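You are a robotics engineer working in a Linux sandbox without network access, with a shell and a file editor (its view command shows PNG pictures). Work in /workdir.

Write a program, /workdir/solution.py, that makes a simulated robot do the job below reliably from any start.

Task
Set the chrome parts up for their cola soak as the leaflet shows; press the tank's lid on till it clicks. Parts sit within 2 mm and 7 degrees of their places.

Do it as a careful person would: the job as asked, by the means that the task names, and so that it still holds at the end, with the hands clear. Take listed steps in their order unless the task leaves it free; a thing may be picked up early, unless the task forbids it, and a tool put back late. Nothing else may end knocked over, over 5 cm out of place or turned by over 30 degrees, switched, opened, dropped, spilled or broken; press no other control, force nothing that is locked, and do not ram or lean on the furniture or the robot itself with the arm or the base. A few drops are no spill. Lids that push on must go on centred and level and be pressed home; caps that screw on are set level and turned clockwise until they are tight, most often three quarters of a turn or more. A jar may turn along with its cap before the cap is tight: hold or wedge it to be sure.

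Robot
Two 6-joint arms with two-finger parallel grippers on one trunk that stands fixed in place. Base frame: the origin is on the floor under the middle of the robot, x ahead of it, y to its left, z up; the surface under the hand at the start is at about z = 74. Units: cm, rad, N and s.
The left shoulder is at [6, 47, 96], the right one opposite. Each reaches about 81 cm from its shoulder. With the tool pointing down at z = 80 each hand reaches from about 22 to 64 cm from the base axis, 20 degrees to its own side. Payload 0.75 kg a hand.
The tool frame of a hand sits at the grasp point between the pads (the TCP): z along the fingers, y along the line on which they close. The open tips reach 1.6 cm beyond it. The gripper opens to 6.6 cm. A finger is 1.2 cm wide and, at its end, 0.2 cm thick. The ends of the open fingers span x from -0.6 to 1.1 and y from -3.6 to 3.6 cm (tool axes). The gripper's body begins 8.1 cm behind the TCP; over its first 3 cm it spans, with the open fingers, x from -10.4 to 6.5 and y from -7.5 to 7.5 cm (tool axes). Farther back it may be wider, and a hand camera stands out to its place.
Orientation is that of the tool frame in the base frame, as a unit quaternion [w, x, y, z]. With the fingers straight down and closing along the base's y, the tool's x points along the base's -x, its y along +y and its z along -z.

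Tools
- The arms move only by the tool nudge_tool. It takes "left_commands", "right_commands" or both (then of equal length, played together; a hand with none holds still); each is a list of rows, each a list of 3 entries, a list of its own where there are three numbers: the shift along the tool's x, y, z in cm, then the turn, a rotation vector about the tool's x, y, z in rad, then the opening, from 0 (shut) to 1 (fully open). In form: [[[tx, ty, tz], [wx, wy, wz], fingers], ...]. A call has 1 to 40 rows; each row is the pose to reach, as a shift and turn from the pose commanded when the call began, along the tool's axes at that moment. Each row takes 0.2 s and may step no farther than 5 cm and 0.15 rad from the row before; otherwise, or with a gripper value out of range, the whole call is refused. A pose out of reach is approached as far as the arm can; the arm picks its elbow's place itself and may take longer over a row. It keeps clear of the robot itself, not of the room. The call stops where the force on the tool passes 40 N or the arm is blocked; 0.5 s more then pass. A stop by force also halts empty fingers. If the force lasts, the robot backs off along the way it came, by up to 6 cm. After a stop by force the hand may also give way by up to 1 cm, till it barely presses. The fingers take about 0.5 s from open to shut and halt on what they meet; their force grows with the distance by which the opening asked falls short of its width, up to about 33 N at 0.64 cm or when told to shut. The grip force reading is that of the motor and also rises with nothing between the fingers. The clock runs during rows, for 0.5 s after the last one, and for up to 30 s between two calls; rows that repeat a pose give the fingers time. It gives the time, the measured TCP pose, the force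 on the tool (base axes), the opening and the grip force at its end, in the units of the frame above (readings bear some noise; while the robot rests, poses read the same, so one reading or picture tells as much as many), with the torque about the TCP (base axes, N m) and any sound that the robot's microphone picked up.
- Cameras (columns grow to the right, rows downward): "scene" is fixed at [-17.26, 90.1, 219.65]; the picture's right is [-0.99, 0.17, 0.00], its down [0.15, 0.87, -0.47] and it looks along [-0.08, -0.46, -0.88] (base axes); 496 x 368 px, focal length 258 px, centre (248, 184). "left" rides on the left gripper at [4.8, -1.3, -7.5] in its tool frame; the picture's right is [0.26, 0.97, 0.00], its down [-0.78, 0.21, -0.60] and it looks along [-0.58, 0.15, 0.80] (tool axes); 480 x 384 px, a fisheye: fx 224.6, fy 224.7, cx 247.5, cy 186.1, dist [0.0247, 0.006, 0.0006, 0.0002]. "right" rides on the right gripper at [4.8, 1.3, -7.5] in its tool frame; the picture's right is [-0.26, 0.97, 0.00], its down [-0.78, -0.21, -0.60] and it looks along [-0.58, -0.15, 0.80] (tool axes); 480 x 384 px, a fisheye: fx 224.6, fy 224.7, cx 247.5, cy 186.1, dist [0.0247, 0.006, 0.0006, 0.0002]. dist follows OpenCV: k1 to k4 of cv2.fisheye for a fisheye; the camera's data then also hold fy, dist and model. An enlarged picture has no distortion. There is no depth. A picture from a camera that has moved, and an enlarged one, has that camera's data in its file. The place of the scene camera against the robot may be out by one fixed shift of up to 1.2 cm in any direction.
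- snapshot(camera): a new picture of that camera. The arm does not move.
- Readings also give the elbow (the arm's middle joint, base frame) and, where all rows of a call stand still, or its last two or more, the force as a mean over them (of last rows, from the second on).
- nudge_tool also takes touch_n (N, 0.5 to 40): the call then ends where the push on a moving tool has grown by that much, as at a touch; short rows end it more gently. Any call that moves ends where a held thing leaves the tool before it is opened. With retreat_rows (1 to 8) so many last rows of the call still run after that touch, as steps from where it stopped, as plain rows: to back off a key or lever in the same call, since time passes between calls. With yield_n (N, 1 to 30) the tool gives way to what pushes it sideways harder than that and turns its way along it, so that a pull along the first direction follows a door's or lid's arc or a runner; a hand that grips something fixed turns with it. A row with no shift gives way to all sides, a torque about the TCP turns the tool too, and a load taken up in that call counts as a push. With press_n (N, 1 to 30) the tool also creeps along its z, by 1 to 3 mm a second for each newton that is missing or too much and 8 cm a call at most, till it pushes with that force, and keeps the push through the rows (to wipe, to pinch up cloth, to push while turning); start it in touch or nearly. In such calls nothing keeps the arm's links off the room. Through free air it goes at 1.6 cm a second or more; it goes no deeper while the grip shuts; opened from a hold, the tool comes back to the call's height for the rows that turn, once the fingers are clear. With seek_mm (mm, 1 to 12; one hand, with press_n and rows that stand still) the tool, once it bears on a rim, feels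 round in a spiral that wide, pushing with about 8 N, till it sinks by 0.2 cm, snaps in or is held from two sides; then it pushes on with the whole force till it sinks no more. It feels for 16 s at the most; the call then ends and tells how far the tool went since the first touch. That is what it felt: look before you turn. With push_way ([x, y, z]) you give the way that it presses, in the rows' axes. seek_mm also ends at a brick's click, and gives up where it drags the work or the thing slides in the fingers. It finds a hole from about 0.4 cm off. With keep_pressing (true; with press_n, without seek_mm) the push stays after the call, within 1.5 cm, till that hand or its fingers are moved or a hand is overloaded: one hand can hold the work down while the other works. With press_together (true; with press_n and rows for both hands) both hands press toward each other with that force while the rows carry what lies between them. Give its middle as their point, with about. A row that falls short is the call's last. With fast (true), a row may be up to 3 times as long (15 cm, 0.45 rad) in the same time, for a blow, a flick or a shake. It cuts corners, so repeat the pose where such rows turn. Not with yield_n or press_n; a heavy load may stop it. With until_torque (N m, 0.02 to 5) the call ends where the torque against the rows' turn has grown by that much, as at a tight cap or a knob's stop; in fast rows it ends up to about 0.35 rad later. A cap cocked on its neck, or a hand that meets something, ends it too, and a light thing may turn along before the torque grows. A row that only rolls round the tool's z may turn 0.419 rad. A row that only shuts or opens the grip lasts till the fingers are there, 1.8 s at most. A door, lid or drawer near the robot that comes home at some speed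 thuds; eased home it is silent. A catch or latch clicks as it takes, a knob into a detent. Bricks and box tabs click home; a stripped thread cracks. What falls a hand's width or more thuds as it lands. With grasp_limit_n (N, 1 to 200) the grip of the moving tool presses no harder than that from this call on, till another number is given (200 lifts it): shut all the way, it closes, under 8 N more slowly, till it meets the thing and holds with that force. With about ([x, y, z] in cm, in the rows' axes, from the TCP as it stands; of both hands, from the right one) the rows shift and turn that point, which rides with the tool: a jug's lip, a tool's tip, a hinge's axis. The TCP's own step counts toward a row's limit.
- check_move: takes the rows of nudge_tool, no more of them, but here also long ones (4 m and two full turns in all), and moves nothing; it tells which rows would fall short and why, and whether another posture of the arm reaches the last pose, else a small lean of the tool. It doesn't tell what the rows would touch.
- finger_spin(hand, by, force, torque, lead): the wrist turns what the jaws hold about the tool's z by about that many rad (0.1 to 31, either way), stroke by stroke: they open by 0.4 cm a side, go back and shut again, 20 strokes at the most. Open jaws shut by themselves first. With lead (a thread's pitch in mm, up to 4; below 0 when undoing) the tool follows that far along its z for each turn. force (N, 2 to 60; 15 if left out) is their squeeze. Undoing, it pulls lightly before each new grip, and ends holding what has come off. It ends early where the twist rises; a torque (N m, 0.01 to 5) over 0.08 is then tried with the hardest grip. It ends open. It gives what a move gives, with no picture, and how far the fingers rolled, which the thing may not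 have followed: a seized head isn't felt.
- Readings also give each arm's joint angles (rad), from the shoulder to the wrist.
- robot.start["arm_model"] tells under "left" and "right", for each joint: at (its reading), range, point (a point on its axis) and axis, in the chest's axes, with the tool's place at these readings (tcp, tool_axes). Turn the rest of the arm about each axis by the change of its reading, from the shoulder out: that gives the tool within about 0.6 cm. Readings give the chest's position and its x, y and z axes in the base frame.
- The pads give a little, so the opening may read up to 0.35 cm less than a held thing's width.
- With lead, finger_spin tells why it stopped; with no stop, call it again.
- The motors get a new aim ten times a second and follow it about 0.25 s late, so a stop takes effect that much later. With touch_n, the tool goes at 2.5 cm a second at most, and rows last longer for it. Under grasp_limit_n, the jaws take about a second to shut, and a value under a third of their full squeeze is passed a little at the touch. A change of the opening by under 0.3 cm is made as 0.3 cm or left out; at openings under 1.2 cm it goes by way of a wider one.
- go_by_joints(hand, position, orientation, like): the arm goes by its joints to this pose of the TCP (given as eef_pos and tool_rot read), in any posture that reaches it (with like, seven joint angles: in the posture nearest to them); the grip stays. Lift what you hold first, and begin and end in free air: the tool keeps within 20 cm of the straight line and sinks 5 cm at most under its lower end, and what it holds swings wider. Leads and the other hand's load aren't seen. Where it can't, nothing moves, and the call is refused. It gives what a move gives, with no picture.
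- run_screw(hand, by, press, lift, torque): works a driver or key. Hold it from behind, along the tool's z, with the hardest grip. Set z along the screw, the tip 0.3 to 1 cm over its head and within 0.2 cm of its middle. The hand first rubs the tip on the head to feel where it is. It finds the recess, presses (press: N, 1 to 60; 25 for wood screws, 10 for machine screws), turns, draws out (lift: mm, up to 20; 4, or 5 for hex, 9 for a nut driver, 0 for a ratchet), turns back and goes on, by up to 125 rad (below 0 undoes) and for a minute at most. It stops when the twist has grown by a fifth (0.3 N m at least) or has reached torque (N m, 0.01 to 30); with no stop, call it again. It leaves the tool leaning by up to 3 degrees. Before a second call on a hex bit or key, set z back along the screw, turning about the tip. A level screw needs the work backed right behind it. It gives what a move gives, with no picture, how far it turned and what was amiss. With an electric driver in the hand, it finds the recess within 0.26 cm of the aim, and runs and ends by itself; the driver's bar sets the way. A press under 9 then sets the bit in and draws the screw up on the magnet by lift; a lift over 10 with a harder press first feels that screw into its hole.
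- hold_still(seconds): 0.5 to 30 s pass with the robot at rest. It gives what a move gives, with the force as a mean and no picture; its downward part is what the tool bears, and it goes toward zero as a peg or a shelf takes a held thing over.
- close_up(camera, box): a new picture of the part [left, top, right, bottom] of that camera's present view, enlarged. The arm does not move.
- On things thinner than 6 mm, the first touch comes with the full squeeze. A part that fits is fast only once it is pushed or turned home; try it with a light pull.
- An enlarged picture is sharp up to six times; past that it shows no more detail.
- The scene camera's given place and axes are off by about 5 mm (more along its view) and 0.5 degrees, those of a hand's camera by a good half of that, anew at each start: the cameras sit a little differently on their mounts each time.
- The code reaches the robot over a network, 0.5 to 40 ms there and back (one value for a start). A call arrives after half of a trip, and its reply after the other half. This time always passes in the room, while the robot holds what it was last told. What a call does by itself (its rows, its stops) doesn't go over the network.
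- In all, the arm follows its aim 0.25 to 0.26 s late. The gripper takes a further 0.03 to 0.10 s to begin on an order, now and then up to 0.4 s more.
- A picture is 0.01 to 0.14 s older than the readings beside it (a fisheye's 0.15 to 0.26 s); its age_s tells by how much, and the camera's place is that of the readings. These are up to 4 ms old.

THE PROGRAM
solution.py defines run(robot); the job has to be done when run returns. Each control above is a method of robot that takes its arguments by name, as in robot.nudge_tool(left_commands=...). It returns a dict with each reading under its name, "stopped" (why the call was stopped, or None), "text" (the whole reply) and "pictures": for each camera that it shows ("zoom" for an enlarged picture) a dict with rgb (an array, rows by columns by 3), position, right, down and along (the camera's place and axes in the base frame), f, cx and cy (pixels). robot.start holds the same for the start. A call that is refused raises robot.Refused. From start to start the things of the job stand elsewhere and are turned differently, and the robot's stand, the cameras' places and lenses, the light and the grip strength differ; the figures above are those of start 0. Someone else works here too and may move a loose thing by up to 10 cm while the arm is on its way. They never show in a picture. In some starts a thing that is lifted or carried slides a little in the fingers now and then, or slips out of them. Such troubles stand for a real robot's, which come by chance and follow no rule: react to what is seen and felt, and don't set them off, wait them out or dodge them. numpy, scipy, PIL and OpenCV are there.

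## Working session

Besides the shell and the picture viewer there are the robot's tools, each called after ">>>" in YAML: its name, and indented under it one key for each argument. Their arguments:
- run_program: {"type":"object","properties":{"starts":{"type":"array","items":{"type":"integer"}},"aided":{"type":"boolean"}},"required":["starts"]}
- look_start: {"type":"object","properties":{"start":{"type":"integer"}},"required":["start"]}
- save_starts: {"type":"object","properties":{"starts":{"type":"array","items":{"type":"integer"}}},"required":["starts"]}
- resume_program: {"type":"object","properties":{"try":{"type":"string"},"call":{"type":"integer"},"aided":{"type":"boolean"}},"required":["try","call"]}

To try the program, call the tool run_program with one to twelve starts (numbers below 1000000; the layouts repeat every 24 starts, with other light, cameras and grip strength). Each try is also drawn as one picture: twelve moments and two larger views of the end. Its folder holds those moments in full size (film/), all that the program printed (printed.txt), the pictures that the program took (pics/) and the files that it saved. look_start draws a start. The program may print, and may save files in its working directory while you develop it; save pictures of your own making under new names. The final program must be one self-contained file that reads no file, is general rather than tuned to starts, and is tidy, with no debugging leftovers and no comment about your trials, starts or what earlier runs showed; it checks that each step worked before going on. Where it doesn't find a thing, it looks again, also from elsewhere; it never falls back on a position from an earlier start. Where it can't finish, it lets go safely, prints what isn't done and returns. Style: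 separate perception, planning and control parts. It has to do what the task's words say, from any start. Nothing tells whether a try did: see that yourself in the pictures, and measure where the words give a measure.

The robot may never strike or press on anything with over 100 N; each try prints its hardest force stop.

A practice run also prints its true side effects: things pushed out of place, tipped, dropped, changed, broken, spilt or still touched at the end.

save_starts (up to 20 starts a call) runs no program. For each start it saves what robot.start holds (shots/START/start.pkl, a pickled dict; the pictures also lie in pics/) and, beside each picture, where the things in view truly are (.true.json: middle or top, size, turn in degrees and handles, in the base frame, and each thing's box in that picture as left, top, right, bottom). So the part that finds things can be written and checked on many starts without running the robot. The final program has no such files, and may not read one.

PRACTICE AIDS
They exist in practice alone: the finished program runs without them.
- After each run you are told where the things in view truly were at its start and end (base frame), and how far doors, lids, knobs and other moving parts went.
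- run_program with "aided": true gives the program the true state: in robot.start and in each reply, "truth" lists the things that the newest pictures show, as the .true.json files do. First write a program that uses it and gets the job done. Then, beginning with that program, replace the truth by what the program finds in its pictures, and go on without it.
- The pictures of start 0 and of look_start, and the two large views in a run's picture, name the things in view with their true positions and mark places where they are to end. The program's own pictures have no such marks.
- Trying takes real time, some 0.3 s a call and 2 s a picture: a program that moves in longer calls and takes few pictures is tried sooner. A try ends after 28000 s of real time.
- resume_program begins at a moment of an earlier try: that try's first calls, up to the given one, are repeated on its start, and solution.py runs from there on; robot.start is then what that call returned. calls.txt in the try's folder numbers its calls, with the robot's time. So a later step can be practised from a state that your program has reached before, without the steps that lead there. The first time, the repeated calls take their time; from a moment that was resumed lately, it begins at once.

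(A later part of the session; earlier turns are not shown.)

View /workdir/runs/017_start0/fits0.jpg

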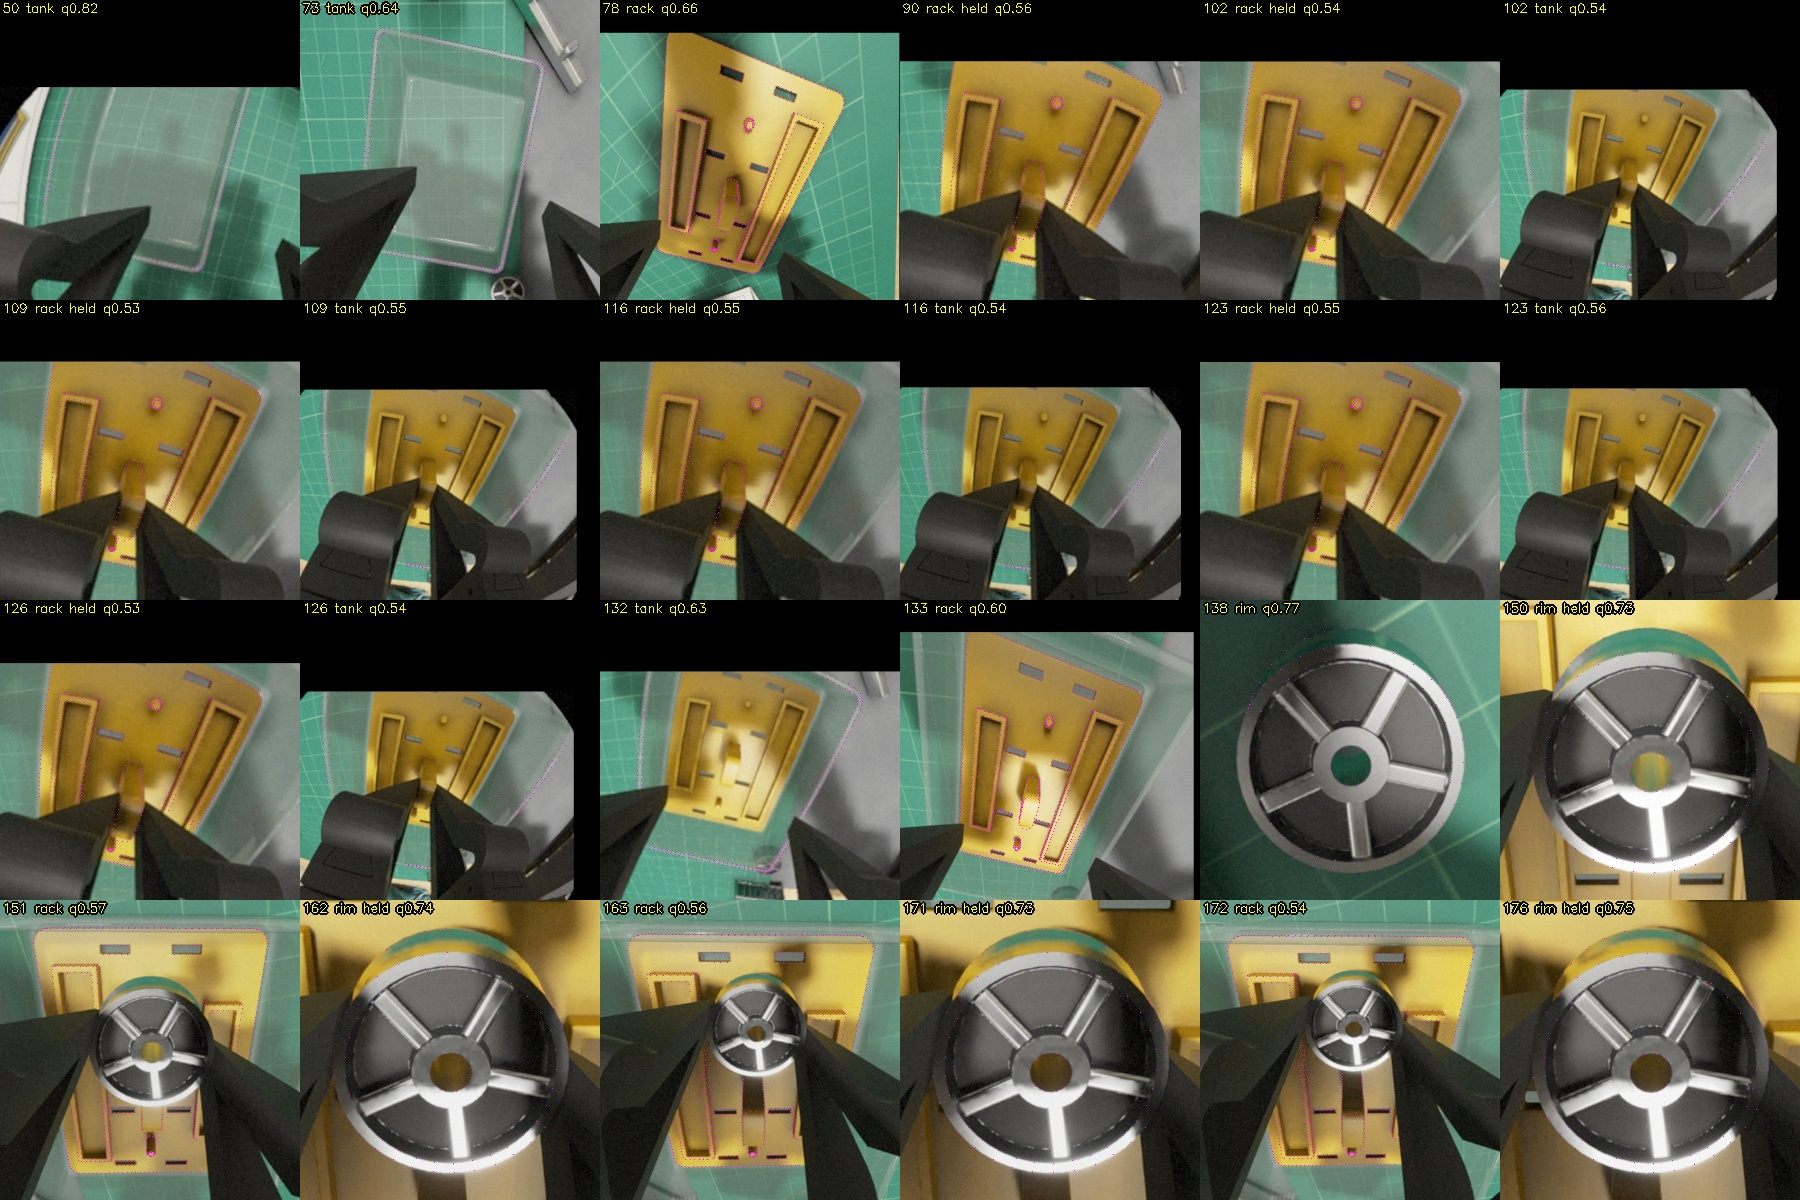

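```bash
cd /workdir && ls && wc -l src/*.py && cat src/10_geometry.py src/20_shapes.py src/25_kinds.py
```

```text
base_dev.py
build.py
c1.py
c2.py
c3.py
cal.pkl
d1.py
d2.py
d3.py
dev.py
dev_ctl.py
dev_meas.py
dev_survey.py
draw.py
f1.py
f2.py
f3.py
g1.py
g2.py
kin0.py
layouts.py
lib.py
meas.py
mont.py
off.py
pics
plot.py
replay.py
runs
shots
solution.py
src
start0
sv.py
t1.py
t2.py
t3.py
t4.py
t5.py
t6.py
t7.py
t8.py
t_a.py
tune.py
v
vis0.py
   99 src/10_geometry.py
  156 src/20_shapes.py
   82 src/25_kinds.py
  129 src/30_view.py
  135 src/35_fit.py
  167 src/40_find.py
   66 src/45_detect.py
  143 src/50_kin.py
   63 src/55_calibrate.py
   64 src/60_room.py
  176 src/65_plan.py
  158 src/70_arm.py
   97 src/75_eyes.py
  120 src/80_hands.py
 1655 total
"""Sets chrome parts up for a cola soak: rack into the tank, rims, grille and bumper onto the
rack, lid pressed on, funnel into the lid.

Lengths are in cm and angles in rad. Poses are 4 x 4 matrices in the world frame, which is tied to
the grid printed on the project board and lies close to the robot's base frame.
"""
import itertools

import cv2
import numpy as np
from scipy import ndimage
from scipy.optimize import linprog
from scipy.spatial import ConvexHull
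from scipy.spatial.transform import Rotation

# ======================================================================================
# Geometry
# ======================================================================================

UP = np.array([0.0, 0.0, 1.0])
DEG = np.pi / 180


def rot_x(a):
    c, s = np.cos(a), np.sin(a)
    return np.array([[1, 0, 0], [0, c, -s], [0, s, c]])


def rot_y(a):
    c, s = np.cos(a), np.sin(a)
    return np.array([[c, 0, s], [0, 1, 0], [-s, 0, c]])


def rot_z(a):
    c, s = np.cos(a), np.sin(a)
    return np.array([[c, -s, 0], [s, c, 0], [0, 0, 1]])


def rot_exp(vector):
    return cv2.Rodrigues(np.asarray(vector, float))[0]


def rot_log(matrix):
    return Rotation.from_matrix(matrix).as_rotvec()


def pose(position=(0, 0, 0), rotation=None):
    T = np.eye(4)
    T[:3, 3] = position
    if rotation is not None:
        T[:3, :3] = rotation
    return T


def inv(T):
    return pose(-T[:3, :3].T @ T[:3, 3], T[:3, :3].T)


def apply(T, points):
    return np.asarray(points, float) @ T[:3, :3].T + T[:3, 3]


def shifted(T, shift):
    """One pose, or many, shifted in world axes."""
    return T + pose(shift) - np.eye(4)


def raised(T, height):
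    return shifted(T, height * UP)


def moved(T, step):
    """T shifted by step[:3] and turned about its own origin by step[3:], both in world axes."""
    return pose(T[:3, 3] + step[:3], rot_exp(step[3:]) @ T[:3, :3])


def difference(A, B):
    """The step for which moved(B, step) is A."""
    return np.r_[A[:3, 3] - B[:3, 3], rot_log(A[:3, :3] @ B[:3, :3].T)]


def unit(v):
    return v / (np.linalg.norm(v, axis=-1, keepdims=True) + 1e-12)


def wrap(a, period=2 * np.pi):
    return (a + period / 2) % period - period / 2


def yaw_of(T):
    return np.arctan2(T[1, 0], T[0, 0])


def tilt_of(T):
    return np.arccos(np.clip(T[2, 2], -1, 1))


class Trouble(Exception):
    """A step did not work out; the text says what was seen or felt."""


# ======================================================================================
# The shapes of the things. Each frame has its origin under the middle and x along the length.
# ======================================================================================

BOARD_Z = 74.6
TABLE_Z = 74.0
GRID_PITCH = 2.0
FULL_OPENING = 6.6


def outline(half_x, half_y, radius, z, at=(0, 0)):
    """The corners of a level rectangle with rounded corners."""
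    steps = 0 if radius == 0 else 3 if radius < 0.55 else 5 if radius < 1.2 else 8
    corners = []
    for k, (sx, sy) in enumerate(((1, 1), (-1, 1), (-1, -1), (1, -1))):
        for a in (k + np.linspace(0, 1, steps + 1)) * np.pi / 2:
            corners.append([at[0] + sx * (half_x - radius) + radius * np.cos(a),
                            at[1] + sy * (half_y - radius) + radius * np.sin(a), z])
    return np.array(corners)


def circle(radius, z, at=(0, 0)):
    return outline(radius, radius, radius, z, at)


def block(half_x, half_y, radius, low, high, at=(0, 0)):
    return np.vstack([outline(half_x, half_y, radius, z, at) for z in (low, high)])


def turned(*profile, at=(0, 0)):
    return np.vstack([circle(radius, z, at) for radius, z in profile])


def mirrored(points, *axes):
    points = np.array(points, float)
    for axis in axes:
        points = np.vstack([points, points * np.where(np.arange(3) == axis, -1, 1)])
    return points


class Shape:
    """Convex solids and lines drawn on them, as points along all edges that a picture may show.

    Each line is a closed loop of points with the normal of the face that it lies on, or None."""

    def __init__(self, solids, lines=(), spacing=0.3, contrast=0.15):
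        self.contrast = contrast
        self.planes, edges, faces, rng = [], [], [np.zeros((0, 6))], np.random.default_rng(0)
        for corners in solids:
            hull = ConvexHull(corners)
            normals = hull.equations[:, :3]
            self.planes.append(np.unique(hull.equations.round(5), axis=0))
            a, b, c = corners[hull.simplices.T]
            areas = np.linalg.norm(np.cross(b - a, c - a), axis=1)
            facets = rng.choice(len(areas), 150, p=areas / areas.sum())
            mixes = rng.dirichlet((2, 2, 2), (150, 1))
            faces.append(np.c_[(mixes @ corners[hull.simplices[facets]])[:, 0], normals[facets]])
            for a, neighbours in enumerate(hull.neighbors):
                for k, b in enumerate(neighbours):
                    if a < b and normals[a] @ normals[b] < 0.9999:
                        ends = corners[np.delete(hull.simplices[a], k)]
                        edges.append((*ends, normals[a], normals[b], normals[a] @ normals[b] < 0.8))
        for loop, normal in lines:
            sides = (UP, -UP) if normal is None else (normal, normal)
            edges += [(a, b, *sides, True) for a, b in zip(loop, np.roll(loop, -1, 0))][:1 if len(loop) == 2 else None]
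        rows = []
        for a, b, first, second, sharp in edges:
            length = np.linalg.norm(b - a)
            count = max(1, round(length / spacing))
            rows += [np.r_[a + (b - a) * (k + 0.5) / count, unit(b - a), first, second, sharp, length / count]
                     for k in range(count) if length > 1e-3]
        rows = np.array(rows)
        self.points, self.tangents, self.first, self.second = np.split(rows[:, :12], 4, 1)
        self.sharp, self.lengths = rows[:, 12] > 0, rows[:, 13]
        self.face_points, self.face_normals = np.split(np.vstack(faces), 2, 1)
        self.corners = np.vstack(list(solids) + [loop for loop, _ in lines])
        self.middle = (self.corners.max(0) + self.corners.min(0)) / 2
        self.radius = np.linalg.norm(self.corners - self.middle, axis=1).max()

    def hides(self, points, eye, margin=-0.03):
        """Which points lie behind the solids as seen from the eye, all in the shape's frame."""
        hidden = np.zeros(len(points), bool)
        for planes in self.planes:
            start = points @ planes[:, :3].T + planes[:, 3] - margin
            slope = (eye - points) @ planes[:, :3].T
            t = -start / np.where(abs(slope) < 1e-9, 1e-9, slope)
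            hidden |= np.where(slope < -1e-9, t, 0).max(1) < np.where(slope < -1e-9, 1, t).min(1).clip(None, 1)
        return hidden

    def distance(self, points):
        """A lower bound of each point's distance from the solids; below zero inside them."""
        return np.min([(points @ planes[:, :3].T + planes[:, 3]).max(1) for planes in self.planes], 0)

    def visible(self, eye):
        """Indices of the points on creases and silhouettes that the eye sees."""
        first, second = (((eye - self.points) * normal).sum(1) > 0 for normal in (self.first, self.second))
        index = np.nonzero((first != second) | (first & self.sharp))[0]
        return index[~self.hides(self.points[index], eye)]


PLATE_TOP, SLOT_TOP, PEG_TOP = 0.4, 1.03, 1.8
TANK_FLOOR, TANK_TOP, LID_SEAT, NECK_TOP = 0.3, 6.2, 5.4, 2.8
PEGS = [(-4.7, 0), (4.7, 0)]
GRILLE_SLOT, BUMPER_SLOT = (0, 3.6), (0, -3.6)

RACK = Shape([block(7.5, 5.5, 0.75, 0, PLATE_TOP), block(1.2, 0.5, 0.5, PLATE_TOP, 4.6),
              block(4.14, 0.95, 0, PLATE_TOP, SLOT_TOP, GRILLE_SLOT),
              block(5.94, 1.04, 0, PLATE_TOP, SLOT_TOP, BUMPER_SLOT)]
             + [turned((0.3, PLATE_TOP), (0.3, 1.6), (0.19, PEG_TOP), at=peg) for peg in PEGS],
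             [(outline(3.88, 0.68, 0, SLOT_TOP, GRILLE_SLOT), UP), (outline(5.68, 0.78, 0, SLOT_TOP, BUMPER_SLOT), UP)]
             + [(outline(0.2, 0.7, 0, PLATE_TOP, (x, y)), UP) for x in (-6.6, -2.4, 2.4, 6.6) for y in (-1.7, 1.7)])
RIM = Shape([turned((1.8, 0), (1.8, 1.8))], [(circle(radius, 1.8), UP) for radius in (1.615, 0.33)])
GRILLE = Shape([block(3.77, 0.58, 0, 0, 2.94)])
BUMPER = Shape([mirrored([(5.58, 0.67, 0), (5.58, 0.67, 1.25), (5.58, 0.385, 1.9)], 0, 1)]
               + [mirrored([(0.37, 0.69, 1.0), (0.37, 0.69, 2.44), (0.2, 0.51, 2.62)], 0, 1) + [x, 0, 0]
                  for x in (-2.7, 2.7)])
LID = Shape([block(8.55, 6.55, 0.45, 0, 1.12), turned((1.5, 1.12), (1.5, 2.78))],
            [(outline(7.42, 5.42, 0, 1.12), UP), (circle(0.78, 2.78), UP)], spacing=0.4)
FUNNEL = Shape([turned((0.97, 2.1), (2.7, 4.0), (2.7, 5.1)), turned((0.97, 1.7), (0.97, 2.1)),
                turned((0.49, 0), (0.65, 1.7))], [(circle(2.54, 5.1), UP)])
STAND = Shape([turned((2.4, 0), (2.4, 2.0))], [(circle(0.75, 2.0), UP)])
TANK = Shape([], [(outline(8.18, 6.18, 0.8, 6.18), None), (outline(7.86, 5.86, 0.55, 6.18), None)],
             spacing=0.4, contrast=0.06)
TANK_WALLS = Shape([block(8.2, 0.16, 0, 0, TANK_TOP, (0, y)) for y in (-6.03, 6.03)]
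                   + [block(0.16, 6.2, 0, 0, TANK_TOP, (x, 0)) for x in (-8.03, 8.03)])

# The hand, in the tool frame. A finger's frame is shifted outward by half of the opening.
FINGERTIP = np.array([(-0.2, 0, 1.6), (0.8, 0, 1.6), (-0.2, 0.03, 1.6), (0.8, 0.03, 1.6),
                      (-1.87, 0.48, -3), (2.14, 0.48, -3), (-1.87, 1.61, -3), (1.88, 1.61, -3)])
OPEN_TIPS = Shape([(FINGERTIP + [0, 3.35, 0]) * [1, side, 1] for side in (1, -1)], contrast=0.3)
FINGER = Shape([np.vstack([FINGERTIP, [(x, 1.9, -3) for x in (-1.87, 1.88)], [(0.3, 0.15, 1.6)]]),
                np.vstack([block(2.0, 0.7, 0, -3, -3, (0.1, 1.2)), block(2.9, 1.0, 0, -8, -4.8, (0.05, 1.7))])],
               spacing=0.5)
WRIST = Shape([block(2.3, 7.5, 0, -10, -7.5), block(4.2, 2.4, 0, -13.5, -9, (-6.4, 0)),
               block(2.2, 2.7, 0, -10, -7.1, (4.5, 0)), block(3.6, 3.6, 0, -23, -10)], spacing=1.5)


def hand_parts(tool, gap):
    """The hand's shapes with their poses; the second finger is the mirror image of the first."""
    return [(FINGER, tool @ pose((0, side * gap / 2, 0), np.diag([1, side, 1]))) for side in (1, -1)] + [(WRIST, tool)]


def resting(shape, rotation):
    """The pose in which a shape, turned so, stands on z = 0 with its middle over the origin."""
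    return pose(-np.r_[(rotation @ shape.middle)[:2], (shape.corners @ rotation[2]).min()], rotation)


def gap_between(first, A, second, B):
    """About how far two shapes at the poses A and B are apart; below zero where they overlap."""
    apart = np.linalg.norm(apply(A, first.middle) - apply(B, second.middle)) - first.radius - second.radius
    if apart > 3:
        return apart
    return min(second.distance(apply(inv(B) @ A, first.points)).min(),
               first.distance(apply(inv(A) @ B, second.points)).min())


# ======================================================================================
# The kinds of things: how they look, how they may lie and where they may be gripped
# ======================================================================================

PINCH = np.array([0.3, 0, 1.2])  # the spot between the fingertips, in the tool frame
X, Y = np.eye(3)[:2]
TILTS = (-45, -36, -28, -20, -13, -6, 0, 6, 13, 20, 28, 36, 45)
ALL_ROUND = TILTS + tuple(range(55, 310, 14))


class Grip:
    """The tool's pose in a thing's frame, and the thing's width there."""

    def __init__(self, T, width, cost=0.0):
        self.T, self.width, self.cost = T, width, cost


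def pinches(point, closing, approach, width, tilts=TILTS, cost=0.0):
    """The grips at a point with the hand either way round, and tilted about the line on which it closes."""
    frames = [np.stack([np.cross(y, approach), y, approach], 1) @ rot_y(tilt * DEG)
              for y in (closing, -closing) for tilt in tilts]
    return [Grip(pose(point - R @ PINCH, R), width, cost) for R in frames]


class Kind:
    """A kind of thing. It looks the same after a turn by period about its z; rests are the ways it may lie."""

    def __init__(self, name, shape, colour, period, grips=(), rests=(), body=None):
        self.name, self.shape, self.colour, self.period, self.grips = name, shape, colour, period, list(grips)
        self.body = body or shape
        self.rests = [np.eye(3)] + list(rests)
        self.turns = np.array([pose(rotation=rot_z(a)) for a in np.arange(0, 6.28, period or 15 * DEG)])


ON_SIDE, UPSIDE_DOWN = rot_x(90 * DEG), rot_x(180 * DEG)

tank_kind = Kind('tank', TANK, 'glass', np.pi, body=TANK_WALLS,
                 grips=[grip for x in (-5, 0, 5) for grip in pinches((x, -6.02, 4.8), Y, -UP, 0.33, cost=abs(x) / 20)]
                 + [grip for x in (-8.02, 8.02) for y in (-3, 0) for grip in pinches((x, y, 4.8), X, -UP, 0.33, cost=0.4)])
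rack_kind = Kind('rack', RACK, 'yellow', 2 * np.pi,
                 pinches((0, 0, 3.3), Y, -UP, 1.0) + pinches((0, 0, 3.3), X, -UP, 2.4, cost=2))
lid_kind = Kind('lid', LID, 'blue', np.pi,
                [grip for a in np.arange(0, 180, 15) for grip in pinches((0, 0, 1.95), rot_z(a * DEG) @ Y, -UP, 3.0)])
stand_kind = Kind('funnel stand', STAND, 'wood', 0)
funnel_kind = Kind('funnel', FUNNEL, 'red', 0, pinches((0, 0, 4.45), Y, -UP, 5.4, ALL_ROUND),
                   [rot_y(63 * DEG), UPSIDE_DOWN])
rim_kind = Kind('rim', RIM, 'grey', 0, pinches((0, 0, 1.05), Y, -UP, 3.6, ALL_ROUND), [rot_y(90 * DEG), UPSIDE_DOWN])
grille_kind = Kind('grille', GRILLE, 'grey', np.pi, rests=[ON_SIDE],
                   grips=pinches((0, 0, 2.0), Y, -UP, 1.2) + pinches((1.5, 0, 2.0), Y, -UP, 1.2, cost=0.5)
                   + [grip for x in (-2.8, 2.8) for grip in pinches((x, 0.1, 1.5), UP, -Y, 3.0)])
bumper_kind = Kind('bumper', BUMPER, 'grey', np.pi, rests=[ON_SIDE],
                   grips=pinches((0, 0, 1.15), Y, -UP, 1.4)
                   + [grip for x in (-4.6, 4.6) for grip in pinches((x, 0.05, 0.95), UP, -Y, 1.9)])


class Thing:
    """A thing in the room. It stands by itself, or rides with its carrier: another thing or a hand."""

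    def __init__(self, kind, T):
        self.kind, self.carrier, self.local = kind, None, T

    @property
    def T(self):
        return self.local if self.carrier is None else self.carrier.T @ self.local

    @T.setter
    def T(self, T):
        self.local = T if self.carrier is None else inv(self.carrier.T) @ T

    def ride(self, carrier):
        T = self.T
        self.carrier = carrier
        self.T = T

    def rides(self, carrier):
        return self.carrier is carrier or (isinstance(self.carrier, Thing) and self.carrier.rides(carrier))

    @property
    def middle(self):
        return apply(self.T, self.kind.body.middle)
```

```bash
cd /workdir && cat src/70_arm.py src/75_eyes.py
```

```text
# ======================================================================================
# Control: one arm
# ======================================================================================

class Friction:
    """Learns how far each joint rests from its command: a sag, and a play to either side of it."""

    SCATTER = np.array([1.5, 1.3, 1.8, 2.0, 2.0, 2.3]) * 1e-3
    SAG_SPREAD = np.array([1, 6, 5, 2, 3, 1]) * 1e-3

    def __init__(self):
        self.x = np.array([[0, -18, -7, 0, -1, 0], [3.3, 13.5, 6, 3, 4.5, 4]]).T * 1e-3
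        self.P = np.array([np.diag([s, p * 1e-3]) ** 2 for s, p in zip(self.SAG_SPREAD, [1, 4, 3, 1, 2, 1.5])])

    def lead(self, way):
        return self.x[:, 0] + way * self.x[:, 1]

    def forget(self, travel):
        self.P[:, 0, 0] += self.SAG_SPREAD ** 2 * min(travel, 1) * 0.5 + 1e-7
        self.P[:, 1, 1] += (0.15 * self.x[:, 1]) ** 2 * min(travel, 1)

    def learn(self, way, lead):
        for j in np.nonzero(way)[0]:
            h = np.array([1, way[j]])
            gain = self.P[j] @ h / (h @ self.P[j] @ h + self.SCATTER[j] ** 2)
            self.x[j] += gain * np.clip(lead[j] - h @ self.x[j], -0.015, 0.015)
            self.P[j] -= np.outer(gain, h @ self.P[j])


class Arm:
    """Moves one arm. The joints stick, so each is led past its goal."""

    def __init__(self, robot, side):
        self.robot, self.side, self.sign = robot, side, 1 if side == 'left' else -1
        self.kin = Kinematics(robot.start['arm_model'][side], np.round(robot.start['chest position'], 1))
        self.cal = Calibration(self.kin, side)
        self.friction = Friction()
        self.gap = FULL_OPENING
        self.q = None
        self.read(robot.start)
        self.aim = self.kin.forward(self.q + self.friction.lead(0))

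    def read(self, reply):
        """Takes the readings from a reply; the finer reading of the position sharpens the joint angles."""
        q = np.array(reply[self.side + '_joint angles'], float)[JOINTS]
        J = self.kin.jacobian(q)[:3]
        miss = reply[self.side + '_eef_pos'] - self.kin.forward(q)[:3, 3]
        if self.q is not None:
            self.friction.forget(np.linalg.norm((q - self.q)[1:5]))
        self.q = q + J.T @ np.linalg.solve(J @ J.T + 300 * np.eye(3), miss)
        self.opening = reply[self.side + '_opening']
        self.force = np.array(reply[self.side + '_force'], float)
        self.reply = reply
        self.cal.advance(self.q)

    @property
    def T(self):
        return self.cal.tool(self.q)

    def send(self, aims, gaps=None, **options):
        """Plays commanded poses (base frame) as rows, filling in rows where a step is too long."""
        gaps = [self.gap] * len(aims) if gaps is None else gaps
        rows, last = [], self.aim
        for aim, gap in zip(aims, gaps):
            step = difference(aim, last)
            count = int(max(np.linalg.norm(step[:3]) / 4.8, np.linalg.norm(step[3:]) / 0.145)) + 1
            rows += [(moved(last, step * k / count), gap) for k in range(1, count + 1)]
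            last = aim
        for first in range(0, len(rows), 40):
            part = rows[first:first + 40]
            local = [(inv(self.aim) @ aim, gap) for aim, gap in part]
            commands = [[T[:3, 3].tolist(), rot_log(T[:3, :3]).tolist(), float(np.clip(gap / FULL_OPENING, 0, 1))]
                        for T, gap in local]
            reply = self.robot.nudge_tool(**{self.side + '_commands': commands}, **options)
            self.read(reply)
            self.aim, self.gap = part[-1]
            if reply['stopped'] or 'out of reach' in reply['text']:
                self.aim = self.kin.forward(self.q + self.friction.lead(0))
                return reply['stopped'] or 'out of reach'
        return None

    def step(self, goal, way, learn=True):
        """A short, exact move to joint readings; way tells for each joint the direction in which it goes."""
        command = goal + self.friction.lead(way)
        aim = self.kin.forward(command)
        try:
            reply = self.robot.go_by_joints(
                hand=self.side, position=aim[:3, 3].tolist(), like=np.insert(command, 2, 0).tolist(),
                orientation=np.roll(Rotation.from_matrix(aim[:3, :3]).as_quat(), 1).tolist())
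        except self.robot.Refused:
            return self.send([aim] * 2)
        self.read(reply)
        self.aim = aim
        if learn and not reply['stopped']:
            self.friction.learn(way, command - self.q)
        return reply['stopped']

    def follow(self, path, rest=1):
        """Follows joint readings row by row; returns why the arm stopped short, or None."""
        aims, last, way = [], self.q, np.zeros(6)
        for q in path:
            moving = abs(q - last) > 4e-4
            way = np.where(moving, np.sign(q - last), way)
            last = np.where(moving, q, last)
            aims.append(self.kin.forward(q + self.friction.lead(way)))
        return self.send(aims + aims[-1:] * rest)

    def close_in(self, T, weights, learn=True):
        """One exact step toward T by those joints whose move gains more than it scatters."""
        J = weights[:, None] * self.kin.jacobian(self.q)
        miss = weights * difference(T, self.T)
        scatter = ((J * Friction.SCATTER) ** 2).sum(0)
        options = []
        for used in list(itertools.product((0, 1), repeat=6))[1:]:
            change = np.linalg.solve((J * used).T @ (J * used) + 0.3 * np.eye(6), (J * used).T @ miss)
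            options.append((((miss - J @ change) ** 2).sum() + scatter @ used, change))
        change = min(options, key=lambda option: option[0])[1]
        return self.step(self.q + change, np.sign(np.round(change, 6)), learn)

    def settle(self, T, tolerance, tries=6, weights=np.array([1, 1, 0.4, 2, 2, 3])):
        """Creeps up on a pose in free air; returns the weighted distance that is left."""
        for attempt in range(tries + 1):
            left = np.linalg.norm(weights * difference(T, self.T))
            if left < tolerance or attempt == tries:
                return left
            self.close_in(T, weights)

    def line(self, T, pace=2.0):
        """Moves the tool straight to T, by about pace cm a row."""
        start = self.T
        step = difference(T, start)
        count = int(max(np.linalg.norm(step[:3]), 30 * np.linalg.norm(step[3:])) / pace) + 1
        return self.follow([self.cal.joints(moved(start, step * k / count)) for k in range(1, count + 1)])

    def swing(self, T, pace=4.0):
        """Goes to T by the joints, keeping the tool's height even."""
        start, goal = self.q, self.cal.joints(T)
        z0 = self.T[2, 3]
        count = int(max(np.linalg.norm(T[:3, 3] - self.T[:3, 3]), 30 * abs(goal - start).max()) / pace * 1.3) + 2
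        path = []
        for s in (1 - np.cos(np.pi * np.arange(1, count + 1) / count)) / 2:
            via = self.cal.tool(start + (goal - start) * s)
            via[2, 3] = max(via[2, 3], z0 + (T[2, 3] - z0) * s)
            path.append(self.cal.joints(via))
        return self.follow(path)

    def grip(self, gap, **options):
        return self.send([self.aim] * 3, [gap] * 3, **options)

    def park(self):
        """Takes the hand up and back to its own side."""
        home = pose((27, 36 * self.sign, 102), rot_z(-0.5 * self.sign) @ rot_y(np.pi))
        if np.linalg.norm(home[:3, 3] - self.T[:3, 3]) > 6:
            if self.T[2, 3] < CLUTTER_TOP + 3:
                self.line(raised(self.T, CLUTTER_TOP + 4 - self.T[2, 3]))
            self.swing(home)


# ======================================================================================
# Perception on the robot: looking at the room and at single things
# ======================================================================================

SURVEY_SPOTS = np.array([(42, 36), (57, 34), (57, 19), (54, 4), (44, 15), (34, 4), (34, 22)])
SURVEY_HEIGHT = 98.0


class Eyes:
    """Takes pictures with the hands' cameras and keeps the things' poses up to date."""

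    def __init__(self, robot, arms):
        self.robot, self.arms = robot, arms
        self.room = None
        self.rounds = 0

    def shoot(self, arm):
        arm.read(self.robot.hold_still(seconds=0.5))
        return Shot(self.robot.snapshot(camera=arm.side)['pictures'][arm.side], arm.q, arm.opening)

    def view(self, arm):
        shot = self.shoot(arm)
        anchor(arm.cal, shot, self.room.board.origin)
        view = shot.view(arm.cal)
        self.room.board.mute(view)
        return view

    def enlarged(self, arm, view, thing):
        """A closer picture of a thing, if it is small in the view."""
        uv = view.project(apply(thing.T, thing.kind.shape.corners))
        size = view.rgb.shape[1::-1]
        half = int(np.ptp(uv, axis=0).max() / 2) + 18
        if half > 130:
            return view
        x, y = np.clip((uv.max(0) + uv.min(0)) / 2, half, np.subtract(size, half)).astype(int).tolist()
        reply = self.robot.close_up(camera=arm.side, box=[x - half, y - half, x + half, y + half])
        closer = View(reply['pictures']['zoom'], view.T)
        closer.blockers = view.blockers
        self.room.board.mute(closer)
        return closer

    def tour(self, arm, take):
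        """Takes a picture from each of the spots over one arm's half of the table; each round has other spots."""
        shift = 2.5 * min(self.rounds, 1) * np.array([np.cos(2.4 * self.rounds), np.sin(2.4 * self.rounds)])
        pictures = []
        for x, y in SURVEY_SPOTS + shift:
            for _, tool in lookouts(arm, (x, y * arm.sign, SURVEY_HEIGHT))[:1]:
                arm.swing(tool)
                pictures.append(take(arm))
        arm.park()
        return pictures

    def survey(self):
        """Views of the whole work area. The first ones also calibrate the arms and show the board."""
        for arm in self.arms:
            arm.park()
        self.rounds += 1
        if self.room:
            return [view for arm in self.arms for view in self.tour(arm, self.view)]
        origin, views = calibrate(self.arms, {arm: self.tour(arm, self.shoot) for arm in self.arms})
        self.room = Room(Board(views, origin))
        for view in views:
            self.room.board.mute(view)
        return views

    def fit(self, arm, view, thing, spread):
        """Fits a thing in a view, leaving out what other things hide of it."""
        blockers = [(other.kind.body, other.T, 0.1) for other in self.room.things
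                    if other is not thing and other.kind.colour not in ('glass', 'blue')]
        return fit_shape(thing.kind.shape, thing.T, [self.enlarged(arm, view, thing)], spread, blockers)

    def standing(self, arm, view, thing, shift=0.25):
        """Sharpens the pose of a thing that stands on the ground or in its place."""
        turn = 45 * shift / thing.kind.body.radius if thing.kind.period or tilt_of(thing.T) > 0.5 else 0.01
        if thing.carrier:
            spread = spread_of(np.eye(3), (shift, shift, 0.06), (0.4, 0.4, turn))
        else:
            spread = ground_spread(self.room.board, thing.kind, thing.T, shift, turn)
        fit = self.fit(arm, view, thing, spread)
        if fit.quality < SURE[thing.kind.colour]:
            raise Trouble(f'the {thing.kind.name} is not where it was')
        thing.T = fit.T

    def held(self, arm, view, thing):
        """Measures how a thing sits in the fingers; it may have slid in them."""
        R, about = arm.T[:3, :3], apply(arm.T, PINCH) - thing.T[:3, 3]
        fits = [self.fit(arm, view, thing, spread_of(R, (shift, 0.03, shift), (1.5, turn, 1.5), about))
                for shift, turn in ((0.12, 2),)]
        fit = max(fits, key=lambda fit: fit.quality)
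        if fit.quality < SURE[thing.kind.colour]:
            raise Trouble(f'the {thing.kind.name} does not show in the fingers')
        thing.T = fit.T


SURE = dict(yellow=0.2, blue=0.25, red=0.2, wood=0.2, glass=0.2, grey=0.15)
```

```bash
cd /workdir && cat src/80_hands.py t_a.py dev.py
```

```text
# ======================================================================================
# Control: picking, carrying and fitting
# ======================================================================================

class Hands:
    """The skills of the two arms, each checked by the cameras and the readings."""

    def __init__(self, arms, eyes):
        self.arms, self.eyes, self.room = arms, eyes, eyes.room

    def travel(self, arm, goal):
        for other in self.arms:
            if other is not arm:
                other.park()
        vias = self.room.route(arm, goal)
        stopped = arm.line(vias[0]) if vias[0][2, 3] > arm.T[2, 3] + 0.5 else None
        stopped = stopped or arm.follow([arm.cal.joints(via) for via in vias[1:]])
        if stopped:
            raise Trouble(f'the {arm.side} arm was stopped on its way: {stopped}')
        arm.line(goal)

    def look_at(self, arm, thing):
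        self.travel(arm, viewpoint(arm, arm.robot.start['pictures'][arm.side], thing))
        return self.eyes.view(arm)

    def check_grip(self, arm, thing, width):
        if abs(arm.opening - width + 0.1) > min(0.55, 0.5 * width + 0.1):
            raise Trouble(f'the fingers stand at {arm.opening:.1f} cm, so they do not hold the {thing.kind.name}')

    def pick(self, thing, plan):
        arm, grip = plan.arm, inv(thing.T) @ plan.poses[0] @ plan.grip.T
        self.travel(arm, raised(thing.T @ grip, HOVER))
        self.eyes.standing(arm, self.eyes.view(arm), thing)
        tool = thing.T @ grip
        arm.grip(approach_gap(plan.grip))
        arm.line(raised(tool, 2.8))
        arm.settle(raised(tool, 2.8), 0.25, 2)
        arm.settle(tool, 0.14, 4, np.array([1, 1, 0.8, 2, 2, 3]))
        if np.linalg.norm(arm.T[:3, 3] - tool[:3, 3]) > 0.45:
            raise Trouble(f'the fingers did not get round the {thing.kind.name}')
        arm.grip(0)
        self.check_grip(arm, thing, plan.grip.width)
        thing.ride(arm)
        thing.local = shifted(thing.local, -Y * apply(thing.local @ grip, PINCH)[1])
        thing.width = plan.grip.width

    def release(self, arm, thing, host=None):
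        arm.grip(min(FULL_OPENING, max(1.3, thing.width + RELEASE)))
        thing.ride(host)
        tool = arm.T
        arm.close_in(raised(tool, 2.0), np.array([1, 1, 0.4, 2, 2, 3]))
        arm.line(raised(tool, HOVER + 1.5))
        arm.grip(FULL_OPENING)

    def regard(self, arm, thing, host=None):
        """Looks how a thing sits in the fingers, and where its host is."""
        self.check_grip(arm, thing, thing.width)
        view = self.eyes.view(arm)
        self.eyes.held(arm, view, thing)
        if host:
            self.eyes.standing(arm, view, host, 0.15)

    def best_goal(self, arm, thing, goals):
        """Of some poses for the held thing, the one that suits its present grip best."""
        plan = cheapest(Access(self.room, arm, thing, goals, False, [Grip(inv(thing.local), thing.width)]))
        if plan is None:
            raise Trouble(f'the {thing.kind.name} cannot be set down as it is held')
        return plan.poses[0]

    def set_down(self, arm, thing, goal):
        self.travel(arm, raised(goal, 1.5) @ inv(thing.local))
        self.regard(arm, thing)
        arm.settle(raised(goal, 0.5) @ inv(thing.local), 0.12, 2)
        arm.close_in(raised(goal, -0.25) @ inv(thing.local), np.array([1, 1, 1, 2, 2, 2]), False)
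        self.release(arm, thing)
        thing.T = goal
        self.eyes.standing(arm, self.eyes.view(arm), thing)

    def drag(self, tank, station):
        plan = best_of(cheapest(Access(self.room, arm, tank, [tank.T], True),
                                Access(self.room, arm, tank, [station], False)) for arm in self.arms)
        if plan is None:
            raise Trouble('the tank is out of reach')
        arm = plan.arm
        self.pick(tank, plan)
        arm.line(raised(arm.T, 0.4))
        arm.line(raised(station, 0.4) @ inv(tank.local), 0.8)
        arm.settle(station @ inv(tank.local), 0.2, 2)
        self.release(arm, tank)
        tank.T = pose(np.r_[tank.T[:2, 3], BOARD_Z], rot_z(yaw_of(tank.T)))
        self.eyes.standing(arm, self.look_at(arm, tank), tank, 0.5)

    def lower(self, arm, tool, weights):
        """Goes straight down in exact steps."""
        drop = arm.T[2, 3] - tool[2, 3]
        for height in np.linspace(drop, 0, int(abs(drop) / 2.2) + 2)[1:]:
            arm.close_in(raised(tool, height), weights, False)

    def insert(self, arm, thing, seat):
        goal = inv(seat.host.T) @ self.best_goal(arm, thing, seat.poses(thing.kind))
        weights = np.array([1, 1, 0.4, 2, 2, 0.8 * thing.kind.body.radius * bool(thing.kind.period) + 1])

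        def tool(height):
            return raised(seat.host.T @ goal, height) @ inv(thing.local)

        hover = max(seat.depth + 2.5, BOARD_Z + TANK_TOP + 1.3 - seat.T[2, 3])
        self.travel(arm, tool(hover))
        self.regard(arm, thing, None if thing.kind is rack_kind else seat.host)
        arm.settle(tool(hover), 0.2, 2, weights)
        self.lower(arm, tool(seat.depth + 0.4), weights)
        for attempt in range(4):
            arm.settle(tool(seat.depth + 0.4), 0.045, 5, weights)
            self.regard(arm, thing, seat.host)
            if np.linalg.norm(weights * difference(tool(seat.depth + 0.4), arm.T)) < 0.06:
                break
        self.lower(arm, tool(-0.2), weights)
        self.regard(arm, thing, seat.host)
        return difference(thing.T, seat.host.T @ goal)
def run(robot):
    robot=Rec(robot)
    try:
        arms=[Arm(robot,s) for s in('left','right')]; eyes=Eyes(robot,arms); views=eyes.survey(); room=eyes.room
        kinds=[rack_kind,lid_kind,funnel_kind,tank_kind,stand_kind,rim_kind,rim_kind,grille_kind,bumper_kind]
        room.things=[Thing(k,T) for k,T in zip(kinds,detect(views,room.board,kinds,[]))]
        tank=room.one(tank_kind)
        if tank.T[0,1]<0: tank.T=tank.T@pose(rotation=rot_z(np.pi))
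        for t in room.things: log(t.kind.name,t.T[:3,3],'%.0f %.0f'%(yaw_of(t.T)/DEG,tilt_of(t.T)/DEG))
        H=Hands(arms,eyes); station,blocking=plan_station(room,arms); log(station[:3,3],yaw_of(station)/DEG,[t.kind.name for t in blocking])
        for t in blocking:
            plan=parking_plan(room,arms,t,np.eye(3),[(TANK_WALLS,station)]); H.pick(t,plan); H.set_down(plan.arm,t,plan.poses[1])
        H.drag(tank,station)
        for t,i in zip([room.things[k] for k in(0,5,6,7,8,1)],(0,0,1,0,0,0)):
            seat=seat_for(room,t.kind,i); plan=direct_plan(room,arms,t,seat.poses(t.kind)); log('plan',t.kind.name,plan and plan.cost)
            H.pick(t,plan); d=H.insert(plan.arm,t,seat); log('RESULT',t.kind.name,fmt(d)); H.release(plan.arm,t,seat.host)
            t.T=min(seat.T@t.kind.turns,key=lambda T:np.linalg.norm(difference(T,t.T)))
            v=eyes.view(plan.arm); eyes.standing(plan.arm,v,seat.host,.15); eyes.standing(plan.arm,v,t,.15); log('AFTER',t.kind.name,t.local[:3,3])
        for a in arms: a.park()
    except Trouble as e: print('trouble',e)
    finally: finish(robot)
# ---- dev instrumentation
import pickle,time
np.set_printoptions(precision=2,suppress=True,linewidth=200)
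LOG=open('log.txt','w'); REC=[]; CROPS=[]
def log(*a): print(f'[{len(REC)}]',*a,file=LOG,flush=True)
def fmt(d): return '(%.1f %.1f %.1f mm; %.1f %.1f %.1f deg)'%tuple(np.asarray(d)*np.r_[10,10,10,57.3,57.3,57.3])
class Rec:
    def __init__(s,r): s.r=r; s.start=r.start; s.Refused=r.Refused; s.truth=r.start.get('truth')
    def __getattr__(s,n):
        def f(**k):
            try: rep=getattr(s.r,n)(**k)
            except s.r.Refused as e: log('REFUSED',n,str(e)[:200]); REC.append((n,k,None)); raise
            REC.append((n,k,{a:(b if a!='pictures' else {c:{x:y for x,y in p.items() if x!='rgb'} for c,p in b.items()}) for a,b in rep.items()}))
            if rep.get('truth'): s.truth=rep['truth']
            if rep.get('stopped'): log('STOP',n,rep['stopped'])
            for l in rep['text'].split('\n'):
                if any(w in l for w in('sound','heard','click','thud','short')): log('TEXT',l[:200])
            return rep
        return f
def overlay_(view,sh,T,blockers,text,size=300):
    uv=view.project(apply(T,sh.corners)); c=(uv.max(0)+uv.min(0))/2; half=min(np.ptp(uv,axis=0).max()*.6+4,260); z=size/(2*half); o=c-half
    im=cv2.warpAffine(view.rgb,np.array([[z,0,-o[0]*z],[0,z,-o[1]*z]]),(size,size),flags=cv2.INTER_LINEAR); im=np.ascontiguousarray((255*(im/255.)**.7).astype(np.uint8))
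    i=sh.visible(apply(inv(T),view.T[:3,3])); i=i[in_sight(view,apply(T,sh.points[i]),blockers)]
    for p in (view.project(apply(T,sh.points[i]))-o)*z: cv2.circle(im,(int(p[0]+.5),int(p[1]+.5)),0,(255,0,255),-1)
    cv2.putText(im,text,(2,12),0,.42,(0,0,0),3); cv2.putText(im,text,(2,12),0,.42,(255,255,0),1); return im
_fit=fit_shape; _efit=Eyes.fit; CUR=[None]
def fit_shape(shape,guess,views,spread,blockers=(),starts=4):
    f=_fit(shape,guess,views,spread,blockers,starts)
    if CUR[0]:
        t=f'{CUR[0]} q{f.quality:.2f}'; log('fit',t,'seen %.0f'%f.seen,fmt(difference(f.T,guess))); CROPS.append(overlay_(views[0],shape,f.T,blockers,f'{len(REC)} {t}'))
    return f
def efit(self,arm,view,thing,*a,**k):
    CUR[0]=thing.kind.name+(' held' if isinstance(thing.carrier,Arm) else '')
    try: return _efit(self,arm,view,thing,*a,**k)
    finally: CUR[0]=None
Eyes.fit=efit
_anchor=anchor
def anchor(cal,shot,origin):
    b=cal.camera(shot.q); ok=_anchor(cal,shot,origin)
    if tuple(origin)!=(0,0): log('anchor',ok,fmt(difference(cal.camera(shot.q),b)))
    return ok
def traced(cls,n,show=lambda *a:''):
    g=getattr(cls,n)
    def f(self,*a,**k):
        log(n,*[getattr(getattr(x,'kind',0),'name',None) or getattr(x,'side',None) or getattr(getattr(x,'arm',0),'side','') for x in a]); r=g(self,*a,**k); t=show(self,a,r)
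        if t: log(' ->',n,t)
        return r
    setattr(cls,n,f)
for n in('pick','set_down','drag','insert','release'): traced(Hands,n)
_settle=Arm.settle
def settle(self,T,*a):
    n=len(REC); r=_settle(self,T,*a); log('settle',len(REC)-n,'%.2f'%r,fmt(difference(self.T,T))); return r
Arm.settle=settle
def finish(robot):
    pickle.dump(dict(rec=REC,start=robot.start),open('rec.pkl','wb'))
    for k in range(0,len(CROPS),24):
        c=CROPS[k:k+24]; c=c+[0*c[0]]*(-len(c)%6); cv2.imwrite(f'fits{k//24}.jpg',np.vstack([np.hstack(c[i:i+6]) for i in range(0,len(c),6)])[...,::-1])
```

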